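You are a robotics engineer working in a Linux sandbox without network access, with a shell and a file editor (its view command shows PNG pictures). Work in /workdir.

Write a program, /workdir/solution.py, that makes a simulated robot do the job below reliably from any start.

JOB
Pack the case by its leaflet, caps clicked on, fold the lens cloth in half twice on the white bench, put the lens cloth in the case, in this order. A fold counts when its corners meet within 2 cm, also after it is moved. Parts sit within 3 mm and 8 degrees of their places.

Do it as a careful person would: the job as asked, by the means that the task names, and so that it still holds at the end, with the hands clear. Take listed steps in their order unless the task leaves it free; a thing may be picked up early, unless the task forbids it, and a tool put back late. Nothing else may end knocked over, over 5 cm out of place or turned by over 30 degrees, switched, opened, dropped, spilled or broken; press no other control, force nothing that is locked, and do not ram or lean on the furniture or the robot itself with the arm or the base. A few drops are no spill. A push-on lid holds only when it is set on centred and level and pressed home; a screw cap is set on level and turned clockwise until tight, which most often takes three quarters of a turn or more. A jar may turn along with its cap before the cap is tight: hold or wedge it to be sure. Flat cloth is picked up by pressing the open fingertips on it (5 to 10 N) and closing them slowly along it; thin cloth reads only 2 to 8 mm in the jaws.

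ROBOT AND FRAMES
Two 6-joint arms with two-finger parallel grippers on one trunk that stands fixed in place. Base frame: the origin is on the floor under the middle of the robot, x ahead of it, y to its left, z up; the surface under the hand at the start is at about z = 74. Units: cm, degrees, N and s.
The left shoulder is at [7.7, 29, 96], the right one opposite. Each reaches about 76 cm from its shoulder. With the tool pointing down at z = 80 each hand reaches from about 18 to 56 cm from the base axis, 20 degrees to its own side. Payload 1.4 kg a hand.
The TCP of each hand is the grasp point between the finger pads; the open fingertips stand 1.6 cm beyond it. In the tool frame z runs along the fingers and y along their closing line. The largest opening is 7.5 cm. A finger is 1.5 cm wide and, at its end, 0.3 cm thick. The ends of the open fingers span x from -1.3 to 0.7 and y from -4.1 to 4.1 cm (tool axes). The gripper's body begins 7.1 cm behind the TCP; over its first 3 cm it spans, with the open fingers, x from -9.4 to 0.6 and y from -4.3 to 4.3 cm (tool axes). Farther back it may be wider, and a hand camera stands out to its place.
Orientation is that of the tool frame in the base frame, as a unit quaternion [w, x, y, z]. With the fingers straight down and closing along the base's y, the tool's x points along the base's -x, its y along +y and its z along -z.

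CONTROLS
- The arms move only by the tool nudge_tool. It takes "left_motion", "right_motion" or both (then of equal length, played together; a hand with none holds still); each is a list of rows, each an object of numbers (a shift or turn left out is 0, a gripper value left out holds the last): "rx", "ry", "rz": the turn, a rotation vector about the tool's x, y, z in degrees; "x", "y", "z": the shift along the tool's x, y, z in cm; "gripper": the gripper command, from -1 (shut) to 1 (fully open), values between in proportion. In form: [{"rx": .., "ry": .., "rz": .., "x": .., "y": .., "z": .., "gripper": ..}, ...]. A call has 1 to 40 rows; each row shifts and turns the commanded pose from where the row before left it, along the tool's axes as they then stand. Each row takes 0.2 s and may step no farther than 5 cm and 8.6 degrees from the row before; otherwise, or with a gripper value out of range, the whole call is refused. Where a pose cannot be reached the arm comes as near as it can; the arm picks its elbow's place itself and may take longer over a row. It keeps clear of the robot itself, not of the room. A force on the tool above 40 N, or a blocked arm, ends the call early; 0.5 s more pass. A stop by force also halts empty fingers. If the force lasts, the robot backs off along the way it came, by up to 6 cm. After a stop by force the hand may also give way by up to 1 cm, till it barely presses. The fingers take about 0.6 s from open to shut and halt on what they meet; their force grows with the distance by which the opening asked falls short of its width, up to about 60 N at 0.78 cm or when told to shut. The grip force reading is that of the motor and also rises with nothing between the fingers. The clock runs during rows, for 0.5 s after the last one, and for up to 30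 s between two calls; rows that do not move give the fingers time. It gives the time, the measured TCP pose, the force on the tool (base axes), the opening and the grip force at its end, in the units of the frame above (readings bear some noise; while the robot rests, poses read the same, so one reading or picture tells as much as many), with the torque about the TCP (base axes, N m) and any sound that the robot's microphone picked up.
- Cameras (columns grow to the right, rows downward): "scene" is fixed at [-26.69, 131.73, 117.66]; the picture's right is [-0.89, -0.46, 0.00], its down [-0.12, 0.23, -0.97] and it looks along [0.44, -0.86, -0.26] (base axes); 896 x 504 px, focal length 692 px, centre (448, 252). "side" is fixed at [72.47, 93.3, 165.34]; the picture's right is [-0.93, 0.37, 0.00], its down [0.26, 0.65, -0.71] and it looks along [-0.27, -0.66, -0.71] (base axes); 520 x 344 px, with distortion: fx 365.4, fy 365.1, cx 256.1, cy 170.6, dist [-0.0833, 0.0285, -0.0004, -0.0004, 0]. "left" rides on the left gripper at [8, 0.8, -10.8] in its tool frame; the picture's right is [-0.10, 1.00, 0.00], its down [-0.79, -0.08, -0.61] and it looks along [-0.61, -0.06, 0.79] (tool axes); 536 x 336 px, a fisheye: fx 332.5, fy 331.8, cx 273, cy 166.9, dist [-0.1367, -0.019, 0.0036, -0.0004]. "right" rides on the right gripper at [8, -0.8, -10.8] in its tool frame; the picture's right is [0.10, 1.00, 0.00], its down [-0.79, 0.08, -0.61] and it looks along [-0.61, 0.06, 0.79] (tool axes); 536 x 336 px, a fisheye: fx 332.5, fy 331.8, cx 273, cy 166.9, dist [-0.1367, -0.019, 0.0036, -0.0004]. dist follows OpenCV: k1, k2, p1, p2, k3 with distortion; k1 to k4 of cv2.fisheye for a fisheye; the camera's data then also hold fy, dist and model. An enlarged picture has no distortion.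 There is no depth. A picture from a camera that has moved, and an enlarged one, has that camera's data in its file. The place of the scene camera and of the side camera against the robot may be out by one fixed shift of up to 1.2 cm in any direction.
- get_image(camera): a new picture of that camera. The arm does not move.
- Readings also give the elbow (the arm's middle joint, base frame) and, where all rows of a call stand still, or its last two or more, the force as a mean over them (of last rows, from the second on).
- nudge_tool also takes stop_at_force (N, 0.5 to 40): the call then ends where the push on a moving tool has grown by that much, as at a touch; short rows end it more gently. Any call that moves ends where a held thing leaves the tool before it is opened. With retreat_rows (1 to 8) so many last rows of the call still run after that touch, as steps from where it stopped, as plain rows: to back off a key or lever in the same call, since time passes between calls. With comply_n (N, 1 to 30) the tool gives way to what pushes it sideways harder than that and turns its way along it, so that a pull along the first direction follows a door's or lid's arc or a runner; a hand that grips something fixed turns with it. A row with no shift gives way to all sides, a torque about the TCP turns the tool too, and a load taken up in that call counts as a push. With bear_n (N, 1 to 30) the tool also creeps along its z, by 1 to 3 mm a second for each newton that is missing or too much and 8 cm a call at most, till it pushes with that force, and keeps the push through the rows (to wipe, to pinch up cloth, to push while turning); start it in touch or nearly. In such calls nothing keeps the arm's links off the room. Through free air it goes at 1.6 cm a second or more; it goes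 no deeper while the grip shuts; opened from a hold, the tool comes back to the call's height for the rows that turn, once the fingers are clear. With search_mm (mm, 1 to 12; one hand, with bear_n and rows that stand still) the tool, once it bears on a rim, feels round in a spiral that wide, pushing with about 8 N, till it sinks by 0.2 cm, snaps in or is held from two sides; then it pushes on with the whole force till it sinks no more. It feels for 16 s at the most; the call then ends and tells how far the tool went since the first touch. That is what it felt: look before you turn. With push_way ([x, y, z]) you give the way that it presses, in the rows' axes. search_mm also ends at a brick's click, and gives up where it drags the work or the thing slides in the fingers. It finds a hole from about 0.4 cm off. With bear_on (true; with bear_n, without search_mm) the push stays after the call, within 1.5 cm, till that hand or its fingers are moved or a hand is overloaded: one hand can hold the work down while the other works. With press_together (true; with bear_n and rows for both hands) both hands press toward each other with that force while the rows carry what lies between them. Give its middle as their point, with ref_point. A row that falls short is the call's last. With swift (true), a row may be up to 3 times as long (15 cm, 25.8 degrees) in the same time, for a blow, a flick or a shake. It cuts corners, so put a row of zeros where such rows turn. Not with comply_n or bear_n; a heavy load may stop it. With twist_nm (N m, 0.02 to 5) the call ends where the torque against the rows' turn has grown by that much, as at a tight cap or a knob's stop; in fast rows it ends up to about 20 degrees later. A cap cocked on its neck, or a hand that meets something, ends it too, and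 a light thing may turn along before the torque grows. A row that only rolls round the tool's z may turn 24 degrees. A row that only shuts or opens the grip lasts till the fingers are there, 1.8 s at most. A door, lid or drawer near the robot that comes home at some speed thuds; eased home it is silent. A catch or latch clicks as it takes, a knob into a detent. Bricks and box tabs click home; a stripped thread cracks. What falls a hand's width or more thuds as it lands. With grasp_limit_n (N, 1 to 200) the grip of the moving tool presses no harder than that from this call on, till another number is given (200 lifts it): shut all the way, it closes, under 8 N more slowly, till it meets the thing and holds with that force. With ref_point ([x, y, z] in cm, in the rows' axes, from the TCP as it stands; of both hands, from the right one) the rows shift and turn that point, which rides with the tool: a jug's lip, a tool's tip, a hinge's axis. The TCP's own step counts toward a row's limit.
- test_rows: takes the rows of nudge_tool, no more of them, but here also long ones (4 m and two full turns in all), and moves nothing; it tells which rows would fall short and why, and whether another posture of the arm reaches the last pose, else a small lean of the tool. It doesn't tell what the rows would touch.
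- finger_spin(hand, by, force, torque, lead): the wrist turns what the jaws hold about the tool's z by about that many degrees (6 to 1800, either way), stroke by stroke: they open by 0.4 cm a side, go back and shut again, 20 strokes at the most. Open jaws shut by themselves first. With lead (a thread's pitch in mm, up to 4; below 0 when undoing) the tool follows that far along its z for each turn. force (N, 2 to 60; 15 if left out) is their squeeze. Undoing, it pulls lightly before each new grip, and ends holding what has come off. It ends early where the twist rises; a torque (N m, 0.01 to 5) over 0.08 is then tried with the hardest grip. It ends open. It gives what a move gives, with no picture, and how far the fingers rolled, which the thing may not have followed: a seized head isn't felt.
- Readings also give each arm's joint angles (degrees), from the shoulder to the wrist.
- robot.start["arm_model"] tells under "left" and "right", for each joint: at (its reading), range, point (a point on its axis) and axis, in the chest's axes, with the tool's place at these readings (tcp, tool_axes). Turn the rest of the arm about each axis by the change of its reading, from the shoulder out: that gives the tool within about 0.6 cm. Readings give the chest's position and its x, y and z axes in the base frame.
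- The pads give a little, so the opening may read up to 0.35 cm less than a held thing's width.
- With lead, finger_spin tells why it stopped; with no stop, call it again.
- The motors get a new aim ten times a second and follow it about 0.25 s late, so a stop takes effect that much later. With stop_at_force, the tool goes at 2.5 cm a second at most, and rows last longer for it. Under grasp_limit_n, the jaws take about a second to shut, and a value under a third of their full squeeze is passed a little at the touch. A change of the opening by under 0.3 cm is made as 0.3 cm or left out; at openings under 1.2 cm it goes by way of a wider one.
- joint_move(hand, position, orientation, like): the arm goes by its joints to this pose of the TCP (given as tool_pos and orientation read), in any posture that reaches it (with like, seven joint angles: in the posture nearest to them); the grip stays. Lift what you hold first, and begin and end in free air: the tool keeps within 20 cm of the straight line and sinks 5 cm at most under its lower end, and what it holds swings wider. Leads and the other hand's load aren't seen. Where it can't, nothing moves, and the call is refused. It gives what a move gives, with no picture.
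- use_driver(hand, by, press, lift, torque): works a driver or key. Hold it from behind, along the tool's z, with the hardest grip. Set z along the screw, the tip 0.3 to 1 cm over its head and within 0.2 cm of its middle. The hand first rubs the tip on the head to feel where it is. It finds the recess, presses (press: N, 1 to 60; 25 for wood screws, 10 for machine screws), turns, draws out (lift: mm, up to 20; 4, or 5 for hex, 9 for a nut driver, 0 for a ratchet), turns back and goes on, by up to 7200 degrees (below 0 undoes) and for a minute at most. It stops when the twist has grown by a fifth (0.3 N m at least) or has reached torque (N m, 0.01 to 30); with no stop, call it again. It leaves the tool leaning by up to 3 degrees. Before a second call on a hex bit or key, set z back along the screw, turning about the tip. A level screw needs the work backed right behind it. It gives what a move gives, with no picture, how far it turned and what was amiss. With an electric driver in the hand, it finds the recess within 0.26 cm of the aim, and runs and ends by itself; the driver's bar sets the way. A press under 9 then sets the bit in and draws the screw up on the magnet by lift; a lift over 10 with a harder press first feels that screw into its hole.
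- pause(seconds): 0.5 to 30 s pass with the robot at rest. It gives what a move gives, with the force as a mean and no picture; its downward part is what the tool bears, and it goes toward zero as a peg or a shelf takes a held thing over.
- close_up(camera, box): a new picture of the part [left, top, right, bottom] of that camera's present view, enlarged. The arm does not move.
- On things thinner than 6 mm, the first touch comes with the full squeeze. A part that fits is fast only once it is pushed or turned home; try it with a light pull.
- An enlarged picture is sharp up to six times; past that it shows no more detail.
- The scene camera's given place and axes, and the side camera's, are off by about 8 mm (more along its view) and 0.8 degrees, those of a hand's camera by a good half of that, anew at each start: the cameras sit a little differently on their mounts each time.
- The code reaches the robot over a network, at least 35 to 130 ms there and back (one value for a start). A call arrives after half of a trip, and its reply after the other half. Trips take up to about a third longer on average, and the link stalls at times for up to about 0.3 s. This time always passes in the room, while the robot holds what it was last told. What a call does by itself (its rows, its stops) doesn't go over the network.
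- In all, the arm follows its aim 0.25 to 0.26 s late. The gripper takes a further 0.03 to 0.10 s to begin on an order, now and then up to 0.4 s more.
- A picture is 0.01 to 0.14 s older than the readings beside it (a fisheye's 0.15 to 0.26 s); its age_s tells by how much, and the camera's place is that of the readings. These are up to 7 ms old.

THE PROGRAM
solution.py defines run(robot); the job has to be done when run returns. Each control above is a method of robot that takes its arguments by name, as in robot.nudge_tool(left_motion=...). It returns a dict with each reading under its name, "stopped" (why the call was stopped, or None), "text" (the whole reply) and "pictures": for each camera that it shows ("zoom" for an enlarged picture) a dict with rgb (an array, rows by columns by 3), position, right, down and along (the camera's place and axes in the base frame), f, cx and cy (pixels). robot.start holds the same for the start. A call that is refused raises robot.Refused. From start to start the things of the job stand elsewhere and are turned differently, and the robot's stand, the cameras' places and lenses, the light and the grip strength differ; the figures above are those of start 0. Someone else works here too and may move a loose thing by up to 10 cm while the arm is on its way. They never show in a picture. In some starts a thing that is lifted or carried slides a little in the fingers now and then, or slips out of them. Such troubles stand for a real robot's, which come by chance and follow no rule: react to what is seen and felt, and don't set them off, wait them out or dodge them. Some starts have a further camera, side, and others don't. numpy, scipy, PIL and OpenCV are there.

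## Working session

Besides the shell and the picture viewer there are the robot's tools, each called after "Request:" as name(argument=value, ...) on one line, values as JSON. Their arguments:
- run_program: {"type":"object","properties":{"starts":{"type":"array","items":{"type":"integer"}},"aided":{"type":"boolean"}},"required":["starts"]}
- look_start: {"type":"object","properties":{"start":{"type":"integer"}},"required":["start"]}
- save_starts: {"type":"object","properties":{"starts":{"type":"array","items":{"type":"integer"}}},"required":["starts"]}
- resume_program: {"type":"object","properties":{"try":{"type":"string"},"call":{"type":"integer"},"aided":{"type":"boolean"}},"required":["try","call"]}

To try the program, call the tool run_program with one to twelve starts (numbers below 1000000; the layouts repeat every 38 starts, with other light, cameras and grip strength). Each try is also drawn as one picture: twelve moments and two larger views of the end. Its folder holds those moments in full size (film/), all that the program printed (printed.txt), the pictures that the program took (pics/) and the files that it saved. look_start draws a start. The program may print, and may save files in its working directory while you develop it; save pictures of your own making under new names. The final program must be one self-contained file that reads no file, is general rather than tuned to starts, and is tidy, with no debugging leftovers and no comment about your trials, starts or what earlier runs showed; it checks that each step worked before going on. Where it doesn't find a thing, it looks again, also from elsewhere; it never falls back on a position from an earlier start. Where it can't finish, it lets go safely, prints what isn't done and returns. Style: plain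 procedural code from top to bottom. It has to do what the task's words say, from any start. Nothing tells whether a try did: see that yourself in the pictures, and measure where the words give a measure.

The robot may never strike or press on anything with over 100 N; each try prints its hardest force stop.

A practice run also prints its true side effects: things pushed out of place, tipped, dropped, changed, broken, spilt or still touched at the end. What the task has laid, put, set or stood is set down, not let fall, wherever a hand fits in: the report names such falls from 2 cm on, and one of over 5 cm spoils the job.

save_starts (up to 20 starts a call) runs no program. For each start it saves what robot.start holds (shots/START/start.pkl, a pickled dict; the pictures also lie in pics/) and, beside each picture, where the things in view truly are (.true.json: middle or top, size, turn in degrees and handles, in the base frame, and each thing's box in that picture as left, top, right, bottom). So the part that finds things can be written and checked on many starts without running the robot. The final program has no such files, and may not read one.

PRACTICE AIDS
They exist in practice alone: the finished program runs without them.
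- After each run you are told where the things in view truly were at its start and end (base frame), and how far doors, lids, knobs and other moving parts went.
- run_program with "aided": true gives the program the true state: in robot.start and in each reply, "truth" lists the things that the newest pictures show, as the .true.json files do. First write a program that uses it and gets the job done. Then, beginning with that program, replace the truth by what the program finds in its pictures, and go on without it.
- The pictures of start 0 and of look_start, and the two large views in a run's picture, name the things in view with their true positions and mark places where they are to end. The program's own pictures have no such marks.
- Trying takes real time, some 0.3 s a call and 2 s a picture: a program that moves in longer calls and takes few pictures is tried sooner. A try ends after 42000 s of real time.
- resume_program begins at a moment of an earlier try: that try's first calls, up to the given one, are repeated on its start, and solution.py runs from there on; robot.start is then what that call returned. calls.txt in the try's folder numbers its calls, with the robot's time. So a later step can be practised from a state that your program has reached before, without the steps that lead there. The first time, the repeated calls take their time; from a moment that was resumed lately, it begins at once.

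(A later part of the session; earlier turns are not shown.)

```bash
cd /workdir/dev; cat p8.py
```

```text
# ---------------------------------------------------------------- handling the cloth

TIP = shift(.7, 0, 1.6)     # the corner of the fingertips that meets the bench
INSET = 1.2                 # how far from the cloth's side the fingertips pinch
LEANS = np.array([(turn, pitch, roll) for turn in range(-36, 37, 12) for pitch in range(-15, 46, 10)
                  for roll in range(-45, 61, 15)], float)
UPRIGHT = LEANS[(LEANS[:, 2] == 0) & (LEANS[:, 1] > 0)]
# First fold: how far past the middle each hand pinches, and its roll in laying down.
PAST, ROLL = {'left': .15, 'right': 0}, {'left': 15, 'right': 45}
GIRTH = np.array([8, 8, 8, 8, 6, 5, 4.5, 4.5, 4.5, 4.5])    # radii of an arm, from the shoulder to the hand
LOOSE, STRICT = (25, 50, 45), (10, 30, 12)      # leeways of a lean
NO_WAY = 50                 # the cost of what cannot be done
# Ways of the fingertips: distance to the side on which the cloth comes to lie, and height.
HOVER = np.array([(0, 0), (0, 7)])
LAY = np.array([(20, 14.5), (19, 12.2), (14, 10.3), (9, 7), (5, 3.5), (0, 1.2)])
GAPE = 4.7                  # opening of the fingers before they scoop
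SWING = .8                  # degrees by which the line of the hands turns for each cm of laying down
PULLS = (13, 17, 21)        # how far the strip may be drawn in as its near end is lifted
HEM = np.array([2.7, .2])   # how far the scooped corner comes to lie beyond the fingertips, ahead and to the left
BACK, SKIM, SPREAD, EDGE, LEAD = 3.0, 4, 7.3, 1.6, 1.0


def leaning(points, yaw, leans):
    """Tool poses with the fingertips at the points, for each lean (turn, pitch and roll) from the yaw."""
    turn, pitch, roll = np.reshape(leans, (-1, 3)).T
    R = Rotation.from_euler('ZXY', np.c_[yaw + turn, roll, 180 - pitch], degrees=True).as_matrix()
    poses = np.tile(np.eye(4), np.shape(points)[:-1] + (len(R), 1, 1))
    poses[..., :3, :3], poses[..., :3, 3] = R, np.asarray(points)[..., None, :] - R @ TIP[:3, 3]
    return poses


def way_points(places, line, way):
    """The points of a way that ends at each of the places, coming from the left of the line."""
    xy = np.reshape(places, (-1, 1, 2)) + way[:, :1] * direction(line + 90)
    return np.dstack([xy, np.broadcast_to(BENCH + way[:, 1], xy.shape[:2])])


def lean_costs(hand, points, yaw, leans, liked=(0, 15, 0), fence=(0, np.inf), leeway=LOOSE):
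    """What each lean costs at each point; much if out of reach, in the way of things, or beyond the fence.

    The fence keeps the hands apart. It is given by its bearing and its distance from the fingertips.
    """
    hull = few_hand_points(5) - TIP[:3, 3]
    cloud = hull[hull[:, 2] < -3] @ leaning(np.zeros(3), yaw, leans)[:, :3, :3].transpose(0, 2, 1)
    room = joint_room(hand, leaning(points, yaw, leans))
    free = (room > -8) & ((cloud[..., :2] @ direction(fence[0])).max(1) < fence[1])
    index = np.nonzero(free)
    cloud = points[index[:-1]][:, None] + cloud[index[-1]]
    free[index] = (on_map(W['floor'], cloud) < cloud[..., 2] - 1).all(1)
    return (3 * np.exp(-np.maximum(room, -8) / 3) + NO_WAY * (room < 0) + 9 * NO_WAY * ~free
            + (((leans - liked) / leeway) ** 2).sum(1))


def line_ends(middles, line, span):
    """Place, yaw and fence of each hand on a line: far apart both face along it, close together they face each other."""
    left, right = (middles + s * span / 2 * direction(line) for s in (1, -1))
    if span > 20:
        return {'right': (right, line, (line, 7.5)), 'left': (left, line, (line + 180, span - 9))}
    return {'right': (right, line, (line, 3.5)), 'left': (left, line + 180, (line + 180, 3.5))}


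def skeleton(hand, poses):
    """Middles of balls, with the radii in GIRTH, that fill the arm at each of the poses."""
    q = np.radians(joints_for(hand, poses))
    out = np.c_[direction(-SIDE[hand] * np.degrees(q[:, 0])), np.zeros(len(q))]
    angles = np.c_[q[:, 1], q[:, 1] + q[:, 2] - np.pi / 2, q[:, 1] + q[:, 2]][:, [0, 0, 0, 1, 2, 2, 2, 2], None]
    links = np.array([8.8, 8.8, 8.8, 6, 6.1, 6.1, 6.1, 6.1])[:, None] * (np.sin(angles) * out[:, None] + np.cos(angles) * [0, 0, 1])
    arm = [6, 30 * SIDE[hand], 96] + 2 * out[:, None] + np.cumsum(links, 1)
    return np.hstack([arm, placed_points(poses, np.array([(-4.4, 0, -16.6), (-4.4, 0, -11)]))])


def lean_pair(point, line, span, liked, leeway=LOOSE):
    """The cost and the poses of the best leans for both hands around a point, with the arms clear of each other."""
    costs, poses, balls = [], [], []
    for hand, (place, yaw, fence) in line_ends(point[:2], line, span).items():
        cost = lean_costs(hand, np.r_[place, point[2]][None], yaw, LEANS, liked[hand], fence, leeway)[0]
        good = cost.argsort()[:60]
        costs.append(cost[good])
        poses.append(leaning(np.r_[place, point[2]], yaw, LEANS[good]))
        balls.append(skeleton(hand, poses[-1]))
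    gaps = (norm(balls[0][:, None, :, None] - balls[1][:, None]) - GIRTH[:, None] - GIRTH).min((2, 3))
    cost = costs[0][:, None] + costs[1] + np.exp(np.minimum(4 - gaps, 6))
    i, j = np.unravel_index(cost.argmin(), cost.shape)
    note(('gap', gaps[i, j]))
    return cost[i, j], {'right': poses[0][i], 'left': poses[1][j]}


def both_cost(middles, line, span, way):
    """For each middle the cost of having both hands upright on the line, at the heights of the way."""
    return sum(lean_costs(hand, way_points(places, line, way), yaw, UPRIGHT, fence=fence).mean(1).min(-1)
               for hand, (places, yaw, fence) in line_ends(middles, line, span).items())


def lay_cost(end, line, span):
    """The cost of drawing the hanging cloth down till the fingertips are around the end."""
    liked, way = {hand: (0, 20, ROLL[hand]) for hand in SIDE}, LAY[[0, 3, -1]]
    return np.mean([lean_pair(point, line + SWING * aside, span, liked, LOOSE if aside else STRICT)[0]
                    for point, aside in zip(way_points(end, line, way)[0], way[:, 0])])


def flip_costs(middles, line, width, length, pull):
    """For each middle of a strip, the cost of laying its near end on its far end."""
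    ahead, span = direction(line - 90), width - 2 * EDGE
    starts = middles - (length / 2 - 3) * ahead
    room = (middles - pull * ahead)[:, 0] - abs(ahead[1]) * width / 2 - W['front']
    return (both_cost(starts - ahead, line, span, HOVER) + both_cost(starts - (pull - 8) * ahead, line, span, np.array([(0, 13)]))
            + both_cost(starts + (length - 1 - pull) * ahead, line, span, HOVER) + room / 15 + NO_WAY * (room < 2) + (pull - 13) / 2)


def free_places(line, width, length, step=2.0):
    """Middles at which such a rectangle lies on the bench, clear of all things."""
    middles = grid_points(np.arange(W['front'] + 6, 62, step), np.arange(-40, 40, step))[:, :2]
    ground = spots((middles[:, None], line, width, length), *grid_points(*[np.linspace(-1, 1, 15)] * 2).T[:2])
    return middles[((on_map(W['floor'], ground) == BENCH) & (ground[..., 0] > W['front'])).all(1)]


def cheapest(options, what):
    """The rest of the option whose first entry, its cost, is the lowest."""
    best = min(options, key=lambda option: option[0], default=[np.inf])
    note(('cost', what, round(best[0], 1)))
    if best[0] > NO_WAY / 3:
        raise Trouble('there is no way to ' + what)
    return best[1:]


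def fingertips(hand):
    return (tool_now(hand) @ TIP)[:3, 3]


def gather(hands, widths, steps=np.zeros(3)):
    """Closes the fingers through the widths while each hand's command is shifted by the steps.

    A fold that slips between the fingers stops the robot; then the rest is sent anew.
    """
    steps = np.broadcast_to(steps, (len(widths), 3))
    angles = {hand: np.array([joints_for(hand, shift(*step) @ W['command'][hand]) for step in steps]) for hand in hands}
    rows = np.arange(len(widths))
    for _ in range(4):
        if send({hand: q[rows] for hand, q in angles.items()}, widths[rows]):
            break
        done = abs(widths - max(map(opening, hands))).argmin()
        rows = np.r_[done, done:len(widths)]


def bear_down(hand, force):
    for _ in range(3):
        height = fingertips(hand)[2]
        if press(hand, TIP, force) and height - fingertips(hand)[2] < .6:
            break


def land(hand, down, width, force):
    """Presses the open fingertips on the cloth at the pose."""
    glide(hand, shift(z=.8) @ down, 1.5, width)
    settle(hand, shift(z=.8) @ down, within=(.15, .15, .4, .7, .7, 3))
    glide(hand, shift(z=-.2) @ down, .4)
    bear_down(hand, force)


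def pinch(hands, width, sweep=(0, 0)):
    """Closes the fingers along the cloth on which they press; gives the hands that have not got it.

    With a sweep the hands move that way meanwhile, so that the finger on that side stays where it is.
    The press is eased before the fingers shut, or cloth would jam under them.
    """
    W['squeeze'].update(dict.fromkeys(hands, 200))
    widths = np.arange(width, 1.25, -.35 if any(sweep) else -.2)
    gather(hands, widths, np.c_[np.outer((width - widths) / 2 + 1.3, sweep), (widths - width) / 20])
    for hand in hands:
        press(hand, TIP, 1.5)
    gather(hands, np.zeros(2))
    for hand in hands:
        press(hand, TIP, 0)
    return [hand for hand in hands if opening(hand) < .08]


def scoop(downs, inward):
    """Gathers all layers at an edge of the cloth: one finger sweeps in over the bench while the other stays on the cloth."""
    for hand, down in downs.items():
        tip = (down @ TIP)[:3, 3]
        land(hand, pose(rot(4.5 * np.r_[inward[1], -inward[0], 0]), tip) @ shift(*-tip) @ down, GAPE, 6)
    note('landed2')
    return pinch(downs, GAPE, inward)


def glide_all(ends):
    follow(paths_to({hand: tool_now(hand) for hand in ends}, ends, 1))


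def lift(hands, height):
    glide_all({hand: shift(z=height) @ tool_now(hand) for hand in hands})


def unpinch(hands, width, height=6):
    """Opens the fingers and lifts them off."""
    widths = np.minimum(np.arange(1.3, width + 1, .6), width)
    follow({hand: [tool_now(hand)] * len(widths) for hand in hands}, widths)
    lift(hands, height)


def slide(piece, goal, goal_line):
    """Draws the flat cloth over the bench under both fingertips, till its middle lies at the goal."""
    middle, line, width, length = piece
    steps = np.linspace(0, 1, 3 + int(max(norm(goal - middle), abs(goal_line - line) / 3) / 1.5))
    frames = np.array([pose(rot([0, 0, line - 90 + k * (goal_line - line)]), [*(middle + k * (goal - middle)), BENCH])
                       for k in steps])
    options = []
    for x, y, _ in grid_points(np.array([-1, 0, 1]) * (length / 2 - 5), np.array([-1, 0, 1]) * (width / 2 - 5.5)):
        way = apply(frames[-1], [x, y, 0]) - apply(frames[0], [x, y, 0])
        lead = unit(way) @ (apply(frames[0], [x, y, 0]) - frames[0][:3, 3])
        for hand in SIDE:
            for yaw in range(-180, 180, 30):
                for pitch in (5, 20, 35):
                    poses = frames @ tool([x, y, 0], yaw, pitch) @ inv(TIP)
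                    room, cloud = joint_room(hand, poses).min(), placed_points(poses, few_hand_points(6))
                    if room > 2 and (on_map(W['floor'], cloud) < cloud[..., 2] + 1).all():
                        options.append((-norm(way) - lead + pitch / 10 + 20 / room, hand, poses))
    hand, poses = cheapest(options, 'slide the cloth into reach')
    use(hand)
    travel(hand, shift(z=2) @ poses[0], 6)
    settle(hand, shift(z=.6) @ poses[0], within=(.5, .5, .4, .6, .6, 5))
    follow({hand: [poses[0]] * 8 + list(poses)}, bear_n=3)
    lag = (poses[-1] @ TIP)[:2, 3] - fingertips(hand)[:2]       # the soft wrist stays behind by about as much each time
    follow({hand: path_to(tool_now(hand), shift(*lag) @ poses[-1], least=8)}, bear_n=3)
    glide(hand, shift(z=4) @ tool_now(hand), 1.5)


def bring_near(piece):
    """Slides the flat cloth to where both hands reach the ends of its midline; tells whether that was needed."""
    middle, line, width, length = piece
    now, options = both_cost(middle, line, width - 2 * INSET, HOVER)[0], []
    for goal_line in range(70, 111, 10):
        middles = free_places(goal_line, width - 1, length - 1, 1.5)
        cost = both_cost(middles, goal_line, width - 2 * INSET, HOVER) + norm(middles - middle) / 40
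        options += [(c + abs(goal_line - line) / 100, m, goal_line) for c, m in zip(cost, middles)]
    goal, goal_line = cheapest(options + [(now - .8, middle, line)], 'reach the cloth with both hands')
    if goal is not middle:
        slide(piece, goal, goal_line)
    return goal is not middle


# ---------------------------------------------------------------- folding

def pose_to_see(hand, down, places):
    """The pose nearest to a hover over down at which the hand's camera shows most of the ground around the places."""
    view, wrist = W['open view'][hand], shift(-4.4, 0, -24)
    around = np.vstack([grid_points([x - 1.6, x + 1.6], [y - 1.6, y + 1.6]) for x, y in places])
    options = []
    for tilt, height, _ in grid_points(np.arange(0, 36, 5), np.arange(7, 20)):
        T = shift(z=height) @ down @ wrist @ twist([0, 0, 0, 0, tilt, 0]) @ inv(wrist)
        cloud = apply(T, hand_points(4))
        if (T @ TIP)[2, 3] > BENCH + 5.5 and (cloud[:, 2] > on_map(W['floor'], cloud) + 1.5).all():
            hidden = ~usable(view, project(view, apply(view['tool'] @ inv(T), around)))
            options.append((hidden.sum() + tilt / 25 + height / 15 + np.maximum(1 - joint_room(hand, T), 0), T))
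    return cheapest(options, 'look at the cloth')[0]


def upright_lean(hand, place, yaw, fence):
    return UPRIGHT[lean_costs(hand, way_points(place, 0, HOVER), yaw, UPRIGHT, fence=fence)[0].sum(0).argmin()]


def view_from_above(hand, down, places):
    """Takes a picture of the places and then hovers over the pose."""
    travel(hand, pose_to_see(hand, down, places), 4)
    view = look(hand)
    glide(hand, shift(z=4) @ down)
    return view


def aim_between(hand, down, piece):
    """Moves the pose for a pinch at the hand's side of the flat cloth till it is midway between the two corners."""
    line, place, out = piece[1], (down @ TIP)[:2, 3], direction(piece[1]) * SIDE[hand]
    corners, ahead = spots(piece, [1, -1], SIDE[hand]), direction(line - 90)
    view = view_from_above(hand, down, corners)
    seen = [see_corner(view, corner, bearing(corner - piece[0])) for corner in corners]
    edge = see_edge(view, place + INSET * out - 2.5 * ahead, 5 * ahead, -out)
    moved = [ahead @ (found - corner) for found, corner in zip(seen, corners) if found is not None]
    note(('aim', hand, *seen, edge))
    if edge is None and not moved:
        raise Trouble('the cloth is not where it was')
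    return shift(*((np.mean(moved) if moved else 0) + PAST[hand]) * ahead - (edge or 0) * out) @ down


def move_line(point, line, span, liked, leeway=LOOSE, width=None):
    """Brings the fingertips of both hands together onto a line around a point; with a width they open on the way."""
    for _ in range(3):
        left, right = fingertips('left'), fingertips('right')
        start, start_line, ways = (left + right) / 2, bearing(left - right), {hand: [tool_now(hand)] for hand in SIDE}
        for k in np.linspace(0, 1, 2 + int(max(norm(point - start) / 6, abs(line - start_line) / 15)))[1:]:
            poses = lean_pair(start + k * (point - start), start_line + k * (line - start_line), span, liked, leeway)[1]
            for hand, way in paths_to({hand: way[-1] for hand, way in ways.items()}, poses, .4 if width else 1.5, 4).items():
                ways[hand] += way
        widths = width and np.minimum(opening('left') + .7 * np.arange(2, len(ways['left']) + 1), width)
        done = follow({hand: way[1:] for hand, way in ways.items()}, widths)
        if min(map(opening, SIDE)) < .06:
            raise Trouble('the cloth slipped from the fingers')
        if done:
            return poses
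    raise Trouble('the hands met something')


def plan_strip(piece):
    """Where the fingertips end the first fold, and on what line, so that both hands reach the strip for the second."""
    middle, line, width, length = piece
    span, options = width - 2 * INSET, []
    for goal_line in range(-20, 31, 10):
        middles, left = free_places(goal_line, width + 3, length / 2 + 3, 1.5), direction(goal_line + 90)
        ends = middles - (length / 4 - 2.3) * left
        cost = np.min([sum(flip_costs(middles + astray * left, goal_line + 90, length / 2, width, pull) for astray in (0, 2.5)) / 2
                       for pull in PULLS], 0) + norm(middles - middle) / 100
        for i in (cost + both_cost(ends, goal_line, span, LAY[-1:]) / 10).argsort()[:12]:
            options.append((cost[i] + lay_cost(ends[i], goal_line, span) + abs(goal_line) / 100, ends[i], goal_line))
    return cheapest(options, 'lay down the folded cloth')


def fold_first(piece):
    """Lifts the cloth by both ends of its midline, so that the halves hang together, and draws it down as a strip."""
    middle, line, width, length = piece
    W['floor'] = floor_map(1.7)
    goal, goal_line = plan_strip(piece)
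    W['floor'] = floor_map(.8)
    leans, downs = {}, {}
    park('left')
    for hand, (place, yaw, fence) in line_ends(middle, line, width - 2 * INSET).items():
        leans[hand] = upright_lean(hand, place, yaw, fence)
        downs[hand] = aim_between(hand, leaning(np.r_[place, BENCH], yaw, leans[hand])[0], piece)
    note(('fold', goal, goal_line, *leans.values()))
    empty = list(downs)
    for gape in (4.2, 4.6, 5.2):
        for hand in empty:
            land(hand, downs[hand], gape, 8)
        pinch(empty, gape)
        lift(empty, 1.5)
        empty = [hand for hand in SIDE if opening(hand) < .08]
        if not empty:
            break
        note(('aim', 'again', empty))
        lift(empty, 2)
    else:
        raise Trouble('the hands did not get the cloth')
    note('pinched')
    left, right = fingertips('left'), fingertips('right')
    span, rolled = norm(left - right) - .3, {hand: (0, leans[hand][1], ROLL[hand]) for hand in SIDE}
    lift(SIDE, 2)
    move_line((left + right) / 2 + [0, 0, 15.5], bearing(left - right), span, leans)
    for k, point in enumerate(way_points(goal, goal_line, LAY)[0]):
        move_line(point, goal_line + SWING * LAY[k, 0], span, *((leans,) if k < 1 else (rolled,) if k < 4 else (rolled, STRICT)))
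    unpinch(SIDE, 3.5)
    note('rel')
    park_both()
    return goal + (length / 4 - 2.3) * direction(goal_line + 90), goal_line + 90, length / 2, width


def scoop_end(piece):
    """Scoops up both layers of the strip's near end. Gives the leans, and how far from the side the left hand holds."""
    _, line, width, _ = piece
    axes = direction(line + np.array([-90, 0]))
    ends = line_ends(spots(piece, -1, 0) + (GAPE / 2 - .9) * axes[0], line, width - 2 * EDGE)
    leans, corners, empty = {hand: upright_lean(hand, *end) for hand, end in ends.items()}, {}, list(ends)
    park('left')
    for _ in range(4):
        downs = {}
        for hand in empty:
            corner, down = spots(piece, -1, SIDE[hand]), leaning(np.r_[ends[hand][0], BENCH], ends[hand][1], leans[hand])[0]
            seen = see_corner(view_from_above(hand, down, [corner]), corner, line + 90 - 45 * SIDE[hand])
            note(('aim', hand, corner, seen))
            corners[hand] = corner if seen is None else seen
            downs[hand] = shift(*corners[hand] - corner) @ down
        empty = scoop(downs, axes[0])
        if opening('left') > .6:        # cloth that is jammed across the fingers is not held well
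            empty.append('left')
        note('shut2')
        if not empty:
            inset, holds = (corners['left'] - fingertips('left')[:2]) @ axes[1], {hand: tool_now(hand) for hand in SIDE}
            glide_all({hand: shift(*.9 * axes[0], 4) @ T for hand, T in holds.items()})
            left_behind = cloth_share(look('left'), corners['left'] + [1.2, -1.5] @ axes, .8)
            note(('aim', 'behind', round(left_behind, 2)))
            note('lifted2')
            empty = [hand for hand in SIDE if opening(hand) < .08 or hand == 'left' and left_behind > .4]
            if not empty:
                return leans, inset
            glide_all({hand: shift(*-axes[0] * (hand in empty), .5) @ T for hand, T in holds.items()})
        unpinch(empty, 3)
    raise Trouble('the hands do not get both layers of the cloth')


def smooth_hem(laid, ahead):
    """Lets go of the rolled hem and unrolls it: one finger holds the cloth down behind it while the other opens over it."""
    unpinch(laid, 2, 3.5)
    note('free2')
    skim = rot(SKIM * np.r_[ahead[1], -ahead[0], 0])
    for hand, T in laid.items():
        back = np.r_[(T @ TIP)[:2, 3] - BACK * ahead, BENCH]
        down = pose(skim @ tool(back, *heading(T))[:3, :3], back) @ inv(TIP)
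        glide(hand, shift(z=3.5) @ down, 1.5, 1.2)
        land(hand, down, 1.2, 4)
    note('borne2')
    widths = np.arange(1.6, SPREAD, .4)
    gather(laid, widths, np.outer((widths - 1.2) / 2 + LEAD, skim[:, :2] @ ahead))
    note('stroked2')


def fold_second(piece):
    """Lays the strip's near end on its far end and strokes it flat."""
    middle, line, width, length = piece
    axes = direction(line + np.array([-90, 0]))
    pull = cheapest([(flip_costs(middle[None], line, width, length, pull)[0] / 5, pull) for pull in PULLS], 'fold the strip')[0]
    leans, inset = scoop_end(piece)
    start, across = (fingertips('left') + fingertips('right'))[:2] / 2, (fingertips('left') - fingertips('right'))[:2]
    span, turn = norm(across) - .2, 0
    for along, z in (6.1 - pull, 13), (9.1 - pull, 10.5):
        move_line(np.r_[start + along * axes[0], BENCH + z], bearing(across), span, leans)
    note('way2')
    far = spots(piece, 1, 1) + [-pull, 1.3] @ axes
    for along, aside, z in (-5, 1.5, 5), (-2.5, 1.5, 2.7), (0, .5, 1.8), (0, 0, .8):
        end = far + ([along, aside - inset] - HEM) @ axes - span / 2 * direction(line + turn)
        poses = move_line(np.r_[end, BENCH + z], line + turn, span, leans, STRICT)
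        seen = see_corner(look('left'), far, line - 45) if aside else None
        note(('aim', 'far', far, seen, round(inset, 1)))
        far = far if seen is None else seen
        other = see_corner(look('right'), far - width * axes[1], line - 135, height=1.2) if aside and not along else None
        turn = turn if other is None else np.clip(bearing(far - other) - line, -6, 6)
    for hand, T in poses.items():
        settle(hand, T @ TIP, TIP, (.15, .15, .3, 4, 4, 8), 4)
    note('laid2')
    smooth_hem(poses, axes[0])
    lift(SIDE, 7)
    note('rel2')
    park('right')
    W['active'] = 'left'
    return far - [length / 4, width / 2] @ axes, line, width, length / 2


# ---------------------------------------------------------------- bringing the folded cloth into the case

NIP = 2.5       # how far from the closed corner the fingertips pinch
TRAIL = 10.0    # how far behind the fingertips lies the point about which the dragged cloth turns
LANE = -21.0    # the x, in the case's frame, along which it passes the case


def drag_way(place, course, reach):
    """Points of the fingertips and courses that draw the cloth along the front of the case and slantwise into the bay.

    The cloth's middle is reach behind the fingertips.
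    """
    case = W['scene']['case']
    slant = direction(45)
    pivot = apply(inv(case), np.r_[place - TRAIL * direction(course), BENCH])[:2]
    stations = [(LANE, min(pivot[1] - 8, CASE_HALF[1] + 12)), BAY_MIDDLE + LANE * slant / slant[0],
                BAY_MIDDLE - (TRAIL - reach + .8) * slant]
    stations = stations[2 if pivot[1] - pivot[0] < BAY_MIDDLE[1] + 4 else 1 if pivot[1] < CASE_HALF[1] + 14 else 0:]
    pivots, courses = [pivot], [course - bearing(case[:, 0])]
    for station in stations:
        turn = (bearing(station - pivots[-1]) - courses[-1] + 180) % 360 - 180
        swing, run = 1 + int(abs(turn) / 9), 1 + int(norm(station - pivots[-1]) / 2)
        pivots += [pivots[-1]] * swing + list(np.linspace(pivots[-1], station, run + 1)[1:])
        courses += list(courses[-1] + turn * np.minimum(np.arange(1, swing + run + 1) / swing, 1))
    xy = np.array(pivots) + TRAIL * direction(np.array(courses))
    outside = (abs(xy) - CASE_HALF).max(1)
    heights = np.interp(outside, [4, 8], [CASE_RIM + 1.5, 1.6])
    return apply(case, np.c_[xy, heights]), np.array(courses) + bearing(case[:, 0])


def plan_drag(points, courses):
    """The hand, its pose for the pinch and its poses along as much of the way as is best done with one hold."""
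    holds = []
    for hand in SIDE:
        for flip in (0, 180):
            along = np.array([lean_costs(hand, p[None], c + flip, LEANS, (0, 20, 0))[0] for p, c in zip(points, courses)])
            take = np.array([lean_costs(hand, way_points(p[:2], 0, HOVER), c + flip, UPRIGHT, (0, 20, 0))[0].mean(0)
                             for p, c in zip(points, courses)]) + (UPRIGHT[:, 0] / 12) ** 2 + 9 * (points[:, 2:] > BENCH + 2)
            holds.append((hand, flip, along, take))
    rest = np.zeros(len(points))
    for i in range(len(points) - 2, -1, -1):
        options = [(2 + take[i].min() + np.maximum.accumulate(along[i:].min(1))[1:] + rest[i + 1:], hand, flip, along, take)
                   for hand, flip, along, take in holds]
        cost, hand, flip, along, take = min(options, key=lambda option: option[0].min())
        rest[i] = cost.min()
    cheapest([(rest[0] - 4,)], 'bring the cloth to the case')
    poses = [leaning(p, c + flip, LEANS[k])[0] for p, c, k in zip(points[:cost.argmin() + 2], courses, along.argmin(1))]
    return hand, leaning(np.r_[points[0, :2], BENCH], courses[0] + flip, UPRIGHT[take[0].argmin()])[0], poses


def drag(hand, down, poses):
    """Pinches the cloth at the pose down and draws it through the poses, as far as it stays in the fingers."""
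    land(hand, down, 6, 5)
    if pinch([hand], 6):
        return
    note('nipped')
    way = sum((path_to(A, B, 1.5, 5) for A, B in zip([tool_now(hand)] + poses, poses)), [])
    for i in range(0, len(way), 12):
        if not follow({hand: way[i:i + 12]}) or opening(hand) < .08:
            return
        note('dragged')
    glide(hand, shift(z=BENCH + 1.2 - fingertips(hand)[2]) @ tool_now(hand), .6)


def stow(piece, course):
    """Draws the folded cloth by its closed corner, which points along the course, till it is seen in the bay."""
    for _ in range(7):
        middle, line, width, length = piece
        reach = np.hypot(width, length) / 2 - NIP
        place = middle + reach * direction(course)
        points, courses = drag_way(place, course, reach)
        hand, down, poses = plan_drag(points, courses)
        note(('drag', hand, place, course, heading(down), len(poses), len(points)))
        use(hand)
        travel(hand, shift(z=7) @ down, 6)
        corner = place + NIP * direction(course)
        seen = see_corner(look(hand), corner, course, 4, .7)
        drag(hand, down if seen is None else shift(*seen - corner) @ down, poses[1:])
        course = courses[norm(points[:, :2] - fingertips(hand)[:2]).argmin()]
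        piece = fingertips(hand)[:2] - reach * direction(course), course + 45, width, length
        unpinch([hand], 4.5)
        note('left')
        piece = rectangle(see_cloth(hand, piece), course + 45)
        course = piece[1] - 45
        note(('aim', 'bay', apply(inv(W['scene']['case']), [*piece[0], BENCH])[:2] - BAY_MIDDLE, piece[1:]))
        if max(piece[2:]) > 1.5 * max(width, length):
            raise Trouble('the cloth has come unfolded')
        if (abs(apply(inv(W['scene']['case']), [*piece[0], BENCH])[:2] - BAY_MIDDLE) < 3).all():
            return
    raise Trouble('the cloth does not get into the bay')
```

```bash
cd /workdir/dev; cat p9.py p7.py v.py z4.py z9.py fin.py b.sh pv.py
```

```text
# ---------------------------------------------------------------- the job

def let_cloth_go():
    """Lowers what the hands hold of the cloth, lets go and gets the hands out of the way."""
    holding = [hand for hand in SIDE if opening(hand) < 1.2]
    if holding:
        follow(paths_to({hand: tool_now(hand) for hand in holding},
                        {hand: shift(z=on_map(W['floor'], fingertips(hand)) + 1.5 - fingertips(hand)[2]) @ tool_now(hand)
                         for hand in holding}, 1))
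        unpinch(holding, 4)
    back_off()
    park_both()


def fold_cloth():
    """Folds the cloth twice, looking at its outline before and after each step. Gives the packet's rectangle."""
    piece = rectangle(W['cloth']) if len(W['cloth']) else (apply(W['scene']['case'], [-8, 35, 0])[:2], 90, 40, 40)
    piece, slides = rectangle(see_cloth('left', piece)), 0
    side = (piece[2] + piece[3]) / 2
    for _ in range(10):
        try:
            if min(piece[2:]) > .75 * side:
                slides += 1
                if slides > 4 or not bring_near(piece):
                    note(('stage', 'FLAT', piece))
                    piece = fold_first(piece)
            elif piece[3] > .75 * side:
                note(('stage', 'STRIP', piece))
                piece = fold_second(piece)
            elif piece[2] < .75 * side:
                note(('stage', 'PACKET', piece))
                return piece
        except Trouble:
            note(('trouble',))
            let_cloth_go()
        piece = rectangle(see_cloth('left', piece), piece[1])
    raise Trouble('the cloth does not get folded')


def run(robot):
    W.update({'robot': robot, 'reply': robot.start, 'heard': '', 'active': None, 'command': {}, 'open view': {},
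              'scene': {}, 'lost': {}, 'missed': [], 'clicked': set(), 'adrift': set(),
              'whites': {hand: [] for hand in SIDE}})
    for key, value in (('offset', np.zeros(6)), ('drift', np.zeros(3)), ('mount', np.eye(4)), ('sag', np.zeros(6)),
                       ('squeeze', 200)):
        W[key] = dict.fromkeys(SIDE, value)
    to_do = ['packing the case', 'folding the cloth', 'putting the cloth in the case']
    try:
        views = survey()
        W['front'], W['cloth'] = find_front(views), cloth_outline(views)[0]
        pack_case()
        to_do.pop(0)
        note(('stage', 'PACKED', None))
        W['floor'] = floor_map(1.5)
        packet = fold_cloth()
        to_do.pop(0)
        stow(packet, packet[1] + 135)
        to_do.pop(0)
        park(W['active'])
    except Trouble as trouble:
        note(('trouble',))
        print('Not done: %s, as %s.' % (', '.join(to_do) or 'parking the hand', trouble))
        with contextlib.suppress(Trouble):
            let_cloth_go() if 'floor' in W else back_off()
# ---------------------------------------------------------------- seeing the cloth

CELL = .25
MAP_X, MAP_Y = np.arange(10, 95, CELL), np.arange(-55, 75, CELL)


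def top_view(views, z=BENCH + .15):
    """The bench seen from above, put together from the views, and where any of them shows it."""
    places = grid_points(MAP_X, MAP_Y, z)
    total, sight = np.zeros((len(places), 3)), np.zeros(len(places))
    for view in views:
        pixels, eye = project(view, places), view['camera'][:3, 3] - places
        weight = usable(view, pixels) * (30 * eye[:, 2] / norm(eye) ** 2) ** 6
        total += sample(view['image'], pixels) * weight[:, None]
        sight += weight
    return (total / (sight[:, None] + 1e-12)).reshape(len(MAP_X), len(MAP_Y), 3), sight.reshape(len(MAP_X), -1) > .003


def yellowness(colours):
    """1 for the cloth and 0 for the bench, in light and in shade."""
    red, green, blue = np.moveaxis(colours, -1, 0)
    return np.clip((1 - blue / (green + 1e-3)) / .55, 0, 1) * (green > .7 * red) * (red > .95 * green) * (red > .25)


def find_front(views):
    """The x at which the bench begins."""
    image, seen = top_view(views, BENCH)
    pale = (image.min(2) > .55) & (image.min(2) > .8 * image.max(2)) | (yellowness(image) > .5)
    span = abs(MAP_Y - W['scene']['case'][1, 3] - 10) < 40
    off = ((seen & ~pale)[:, span].sum(1) >= .7 * seen[:, span].sum(1))
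    nearest = min(T[0, 3] for T in W['scene'].values())
    return MAP_X[off & (MAP_X < nearest)].max(initial=17) + 1


def cloth_outline(views):
    """Points around the largest yellow patch, and those of them beyond which nothing is seen."""
    image, seen = top_view(views)
    yellow = (seen & (yellowness(image) > .5)).astype(np.uint8)
    contours = cv2.findContours(cv2.morphologyEx(yellow, cv2.MORPH_OPEN, np.ones((3, 3))), cv2.RETR_EXTERNAL,
                                cv2.CHAIN_APPROX_NONE)[0]
    contour = max(contours, key=cv2.contourArea, default=None)
    if contour is None or cv2.contourArea(contour) * CELL ** 2 < 35:
        return np.zeros((0, 2)), np.zeros((0, 2))
    columns, rows = contour[:, 0].T
    outline = np.c_[MAP_X[rows], MAP_Y[columns]]
    return outline, outline[cv2.erode(seen.astype(np.uint8), np.ones((5, 5)))[rows, columns] == 0]


def rectangle(outline, line=90):
    """The smallest rectangle around the points: middle, the axis nearest to the line, width along it, and length."""
    (x, y), sizes, angle = cv2.minAreaRect(outline.astype(np.float32))
    k = round((line - angle) / 90)
    return np.array([x, y]), angle + 90 * k, sizes[k % 2] - .5, sizes[1 - k % 2] - .5


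def spots(piece, ahead, across):
    """Points of a rectangle, by shares of its half length and half width."""
    middle, line, width, length = piece
    return (middle + np.multiply.outer(ahead, direction(line - 90)) * length / 2
            + np.multiply.outer(across, direction(line)) * width / 2)


def see_cloth(hand, piece):
    """Looks at the cloth, which is thought to be this rectangle, till all of its outline is seen."""
    views, need = [], np.ones(8)
    targets = spots(piece, [-1, -1, -1, 0, 1, 1, 1, 0], [-1, 0, 1, 1, 1, 0, -1, -1])
    for attempt in range(8):
        hand, T, worth = best_view([hand] if attempt < 4 else SIDE, np.c_[targets, np.full(len(need), BENCH)], need)
        use(hand)
        travel(hand, T, FULL_OPEN)
        views.append(look(hand))
        outline, unsure = cloth_outline(views)
        if len(unsure) < .01 * len(outline):
            return outline
        need = need * (1 - .8 * worth)
        if len(unsure):
            unsure = unsure[::1 + len(unsure) // 8]
            targets = np.vstack([targets, unsure + 3 * unit(unsure - outline.mean(0))])
            need = np.r_[need / 3, np.ones(len(unsure))]
    raise Trouble('the cloth is not in plain sight')


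def see_edge(view, start, along, inward):
    """How far inward of the stretch from start to start + along the view shows an edge of the cloth, or None."""
    across = np.arange(-3, 3.01, .05)
    places = start + np.linspace(0, 1, 15)[:, None, None] * along + across[:, None] * inward
    pixels = project(view, np.dstack([places, np.full(places.shape[:2], BENCH + .15)]))
    yellow, seen = yellowness(sample(view['image'], pixels)), usable(view, pixels)
    steps = np.where(seen[:, 12:] & seen[:, :-12], yellow[:, 12:] - yellow[:, :-12], 0)
    found = [np.average(across[6:-6], weights=np.maximum(s - .7 * s.max(), 0)) for s in steps if s.max() > .5]
    return np.median(found) if len(found) > 3 else None


def see_corner(view, place, course, leg=1.5, height=.15):
    """The corner of the cloth that lies near the place and points along the course, or None if it is hidden.

    It is the corner of the right angle that just holds the cloth's tip, over legs of the given length.
    """
    steps = np.arange(-3 - leg, 4, .05)
    places = place + steps[:, None, None] * direction(course - 45) + steps[:, None] * direction(course + 45)
    pixels = project(view, np.dstack([places, np.full(places.shape[:2], BENCH + height)]))
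    seen = usable(view, pixels)
    yellow = ((yellowness(sample(view['image'], pixels)) > .5) & seen).astype(np.uint8)
    cells = np.argwhere(cv2.morphologyEx(yellow, cv2.MORPH_OPEN, np.ones((5, 5))))
    if not len(cells):
        return None
    i, j = cells[cells.sum(1) > cells.sum(1).max() - leg / .05].max(0)
    plain = 10 < min(i, j) and max(i, j) < len(steps) - 6 and seen[norm(places - places[i, j]) < .7].all()
    return places[i, j] if plain else None


def cloth_share(view, place, reach):
    """How much of the bench within reach of the place the view shows to be cloth."""
    pixels = project(view, grid_points(*(np.linspace(-reach, reach, 9) + place[:, None])))
    return (usable(view, pixels) & (yellowness(sample(view['image'], pixels)) > .5)).mean()


VAR=dict(zip(starts(6),[{}]*3+[dict(BACK=3.6)]*3+[dict(BACK=3.6,SKIM=2)]*3))
_sh=smooth_hem;L={}
def smooth_hem(laid,ahead): L.update(laid,a=ahead);log('laid',*[heading(T) for T in laid.values()],bearing(ahead));_sh(laid,ahead)
ZOOM=('borne2','stroked2','rel2','on2')
def stow(piece,course):
    FR['follow']=0;hand='left';ahead=L['a'];laid=L[hand]
    for tuck in (0,1.4,2.4):
        back=(laid@TIP)[:3,3]*[1,1,0]+np.r_[-.1*ahead,BENCH]
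        down=pose(rot(2*np.r_[ahead[1],-ahead[0],0])@tool(back,*heading(laid))[:3,:3],back)@inv(TIP)
        glide(hand,shift(z=3.5)@down,1.5,1.2);land(hand,down,1.2,6)
        widths,along=np.linspace(1.6,3.6,6),np.r_[ahead,0]
        gather([hand],widths,np.outer((widths-1.2)/2+1,along));press(hand,TIP,7)
        if not tuck: note('on2')
        if tuck: w=np.linspace(3.6,3.6-tuck,5);gather([hand],w[1:]);st('nip');set_fingers(hand,w[-2::-1])
        press(hand,TIP,0);lift([hand],5);r=st('end')
        if r is not None: print('>',gaps(r),end=' ')

def pack_case(): pass
def verdict(): pass
def stow(*a): pass
_run4=run
def run(robot):
    globals().update(VAR.get(START,{}))
    if START in VAR: print(VAR[START])
    try: _run4(robot)
    except Exception: log(traceback.format_exc());print('CRASH',traceback.format_exc()[-200:])
    dump()
VAR={}
def tipstate(tag,way,stays):
    r=tc();c=np.zeros((4,3)) if r is None else np.c_[(r[:,:2]-FR['o'])@np.c_[FR['u'],[-FR['u'][1],FR['u'][0]]],r[:,2]-74]
    log('  ',tag,*['| %.2f %.1f %.1f'%(fingertips(h)@way+opening(h)/2-stays[h],np.degrees(tool_now(h)[2,1]*np.sign(tool_now(h)[:3,1]@way)),opening(h)) for h in SIDE],c[:,0].round(1),c[1:3,2].round(1))

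FR['pics']=()
_note2=note
def note(tag):
    _note2(tag)
    if tag in ZOOM and not MOCK:
        v=look('left');z=close_look(v,fingertips('left')*[1,1,0]+[0,0,75 if tag in('free2','rel2') else fingertips('left')[2]+.5],5);save(tag,cv2.resize((z['image']*z['white']).clip(0,255).astype(np.uint8)[...,::-1],(240,240),interpolation=cv2.INTER_AREA))
ZOOM=('lifted2','laid2','free2','rel2')
def starts(k,n=12): return [2204+38*(k+i//3)+(11,4,30)[i%3] for i in range(n)]
"""builds the final solution.py"""
import re,py_compile
t=''.join(open(f'/workdir/dev/p{i}.py').read().strip('\n')+'\n\n\n' for i in range(1,10)).rstrip('\n')+'\n'
t=''.join(l for l in t.splitlines(True) if not re.search(r'\bnote\(',l))
open('/workdir/solution.py','w').write(t);py_compile.compile('/workdir/solution.py',doraise=True)
print(t.count('\n'),'lines; longest',max(map(len,t.split('\n'))))
#!/bin/bash
cd /workdir/dev; ./mk.sh p1.py p2.py p3.py p4.py p5.py p6.py p7.py p8.py p9.py dbg.py cx.py rx.py y0.py y4.py z1.py "$@"
from stg import *
for r in sys.argv[1:]:
    for d in sorted(glob.glob('/workdir/runs/%s_*'%r)):
        s=d.split('/')[-1].split('_start')[1]
        try: R=rows(d+'/log.txt');R['rel2'];R['strip'];R['stroked2']
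        except Exception: print(s,'-');continue
        u,v,z,*o=R['strip'][0];s+=' g %s s %s'%(f(v[0]-v[3],v[1]-v[2]),f(u[1]-u[2]))
        u,v,z,*o=R['shut2'][-1];s+=' w%s %d %d'%('*'*(len(R['shut2'])-1),o[1]*100,o[2]*100)
        for t,k in (('laid2',0),('free2',0),('stroked2',0),('rel2',0)):
            try: u,v,z,m,_,_,tip=R[t][k]
            except Exception: continue
            s+=' |%s'%f((u[1]+u[2]-u[0]-u[3])/2,(v[1]+v[2]-v[0]-v[3])/2)
            if t=='laid2': b=np.array([u[0]+u[3],v[0]+v[3]])/2
            elif t!='stroked2': s+=' d %s z %.1f %.1f'%(f(u[1]-u[2]),z[1],z[2])
            if t=='rel2': s+=' B %s =%.1f'%(f(*(np.array([u[0]+u[3],v[0]+v[3]])/2-b)),m)
        print(s)
        if 'end' in R: print('    ',*['|%s d %s z %.1f %.1f =%.1f'%(f((u[1]+u[2]-u[0]-u[3])/2,(v[1]+v[2]-v[0]-v[3])/2),f(u[1]-u[2]),z[1],z[2],m) for u,v,z,m,*_ in R['end']])
```

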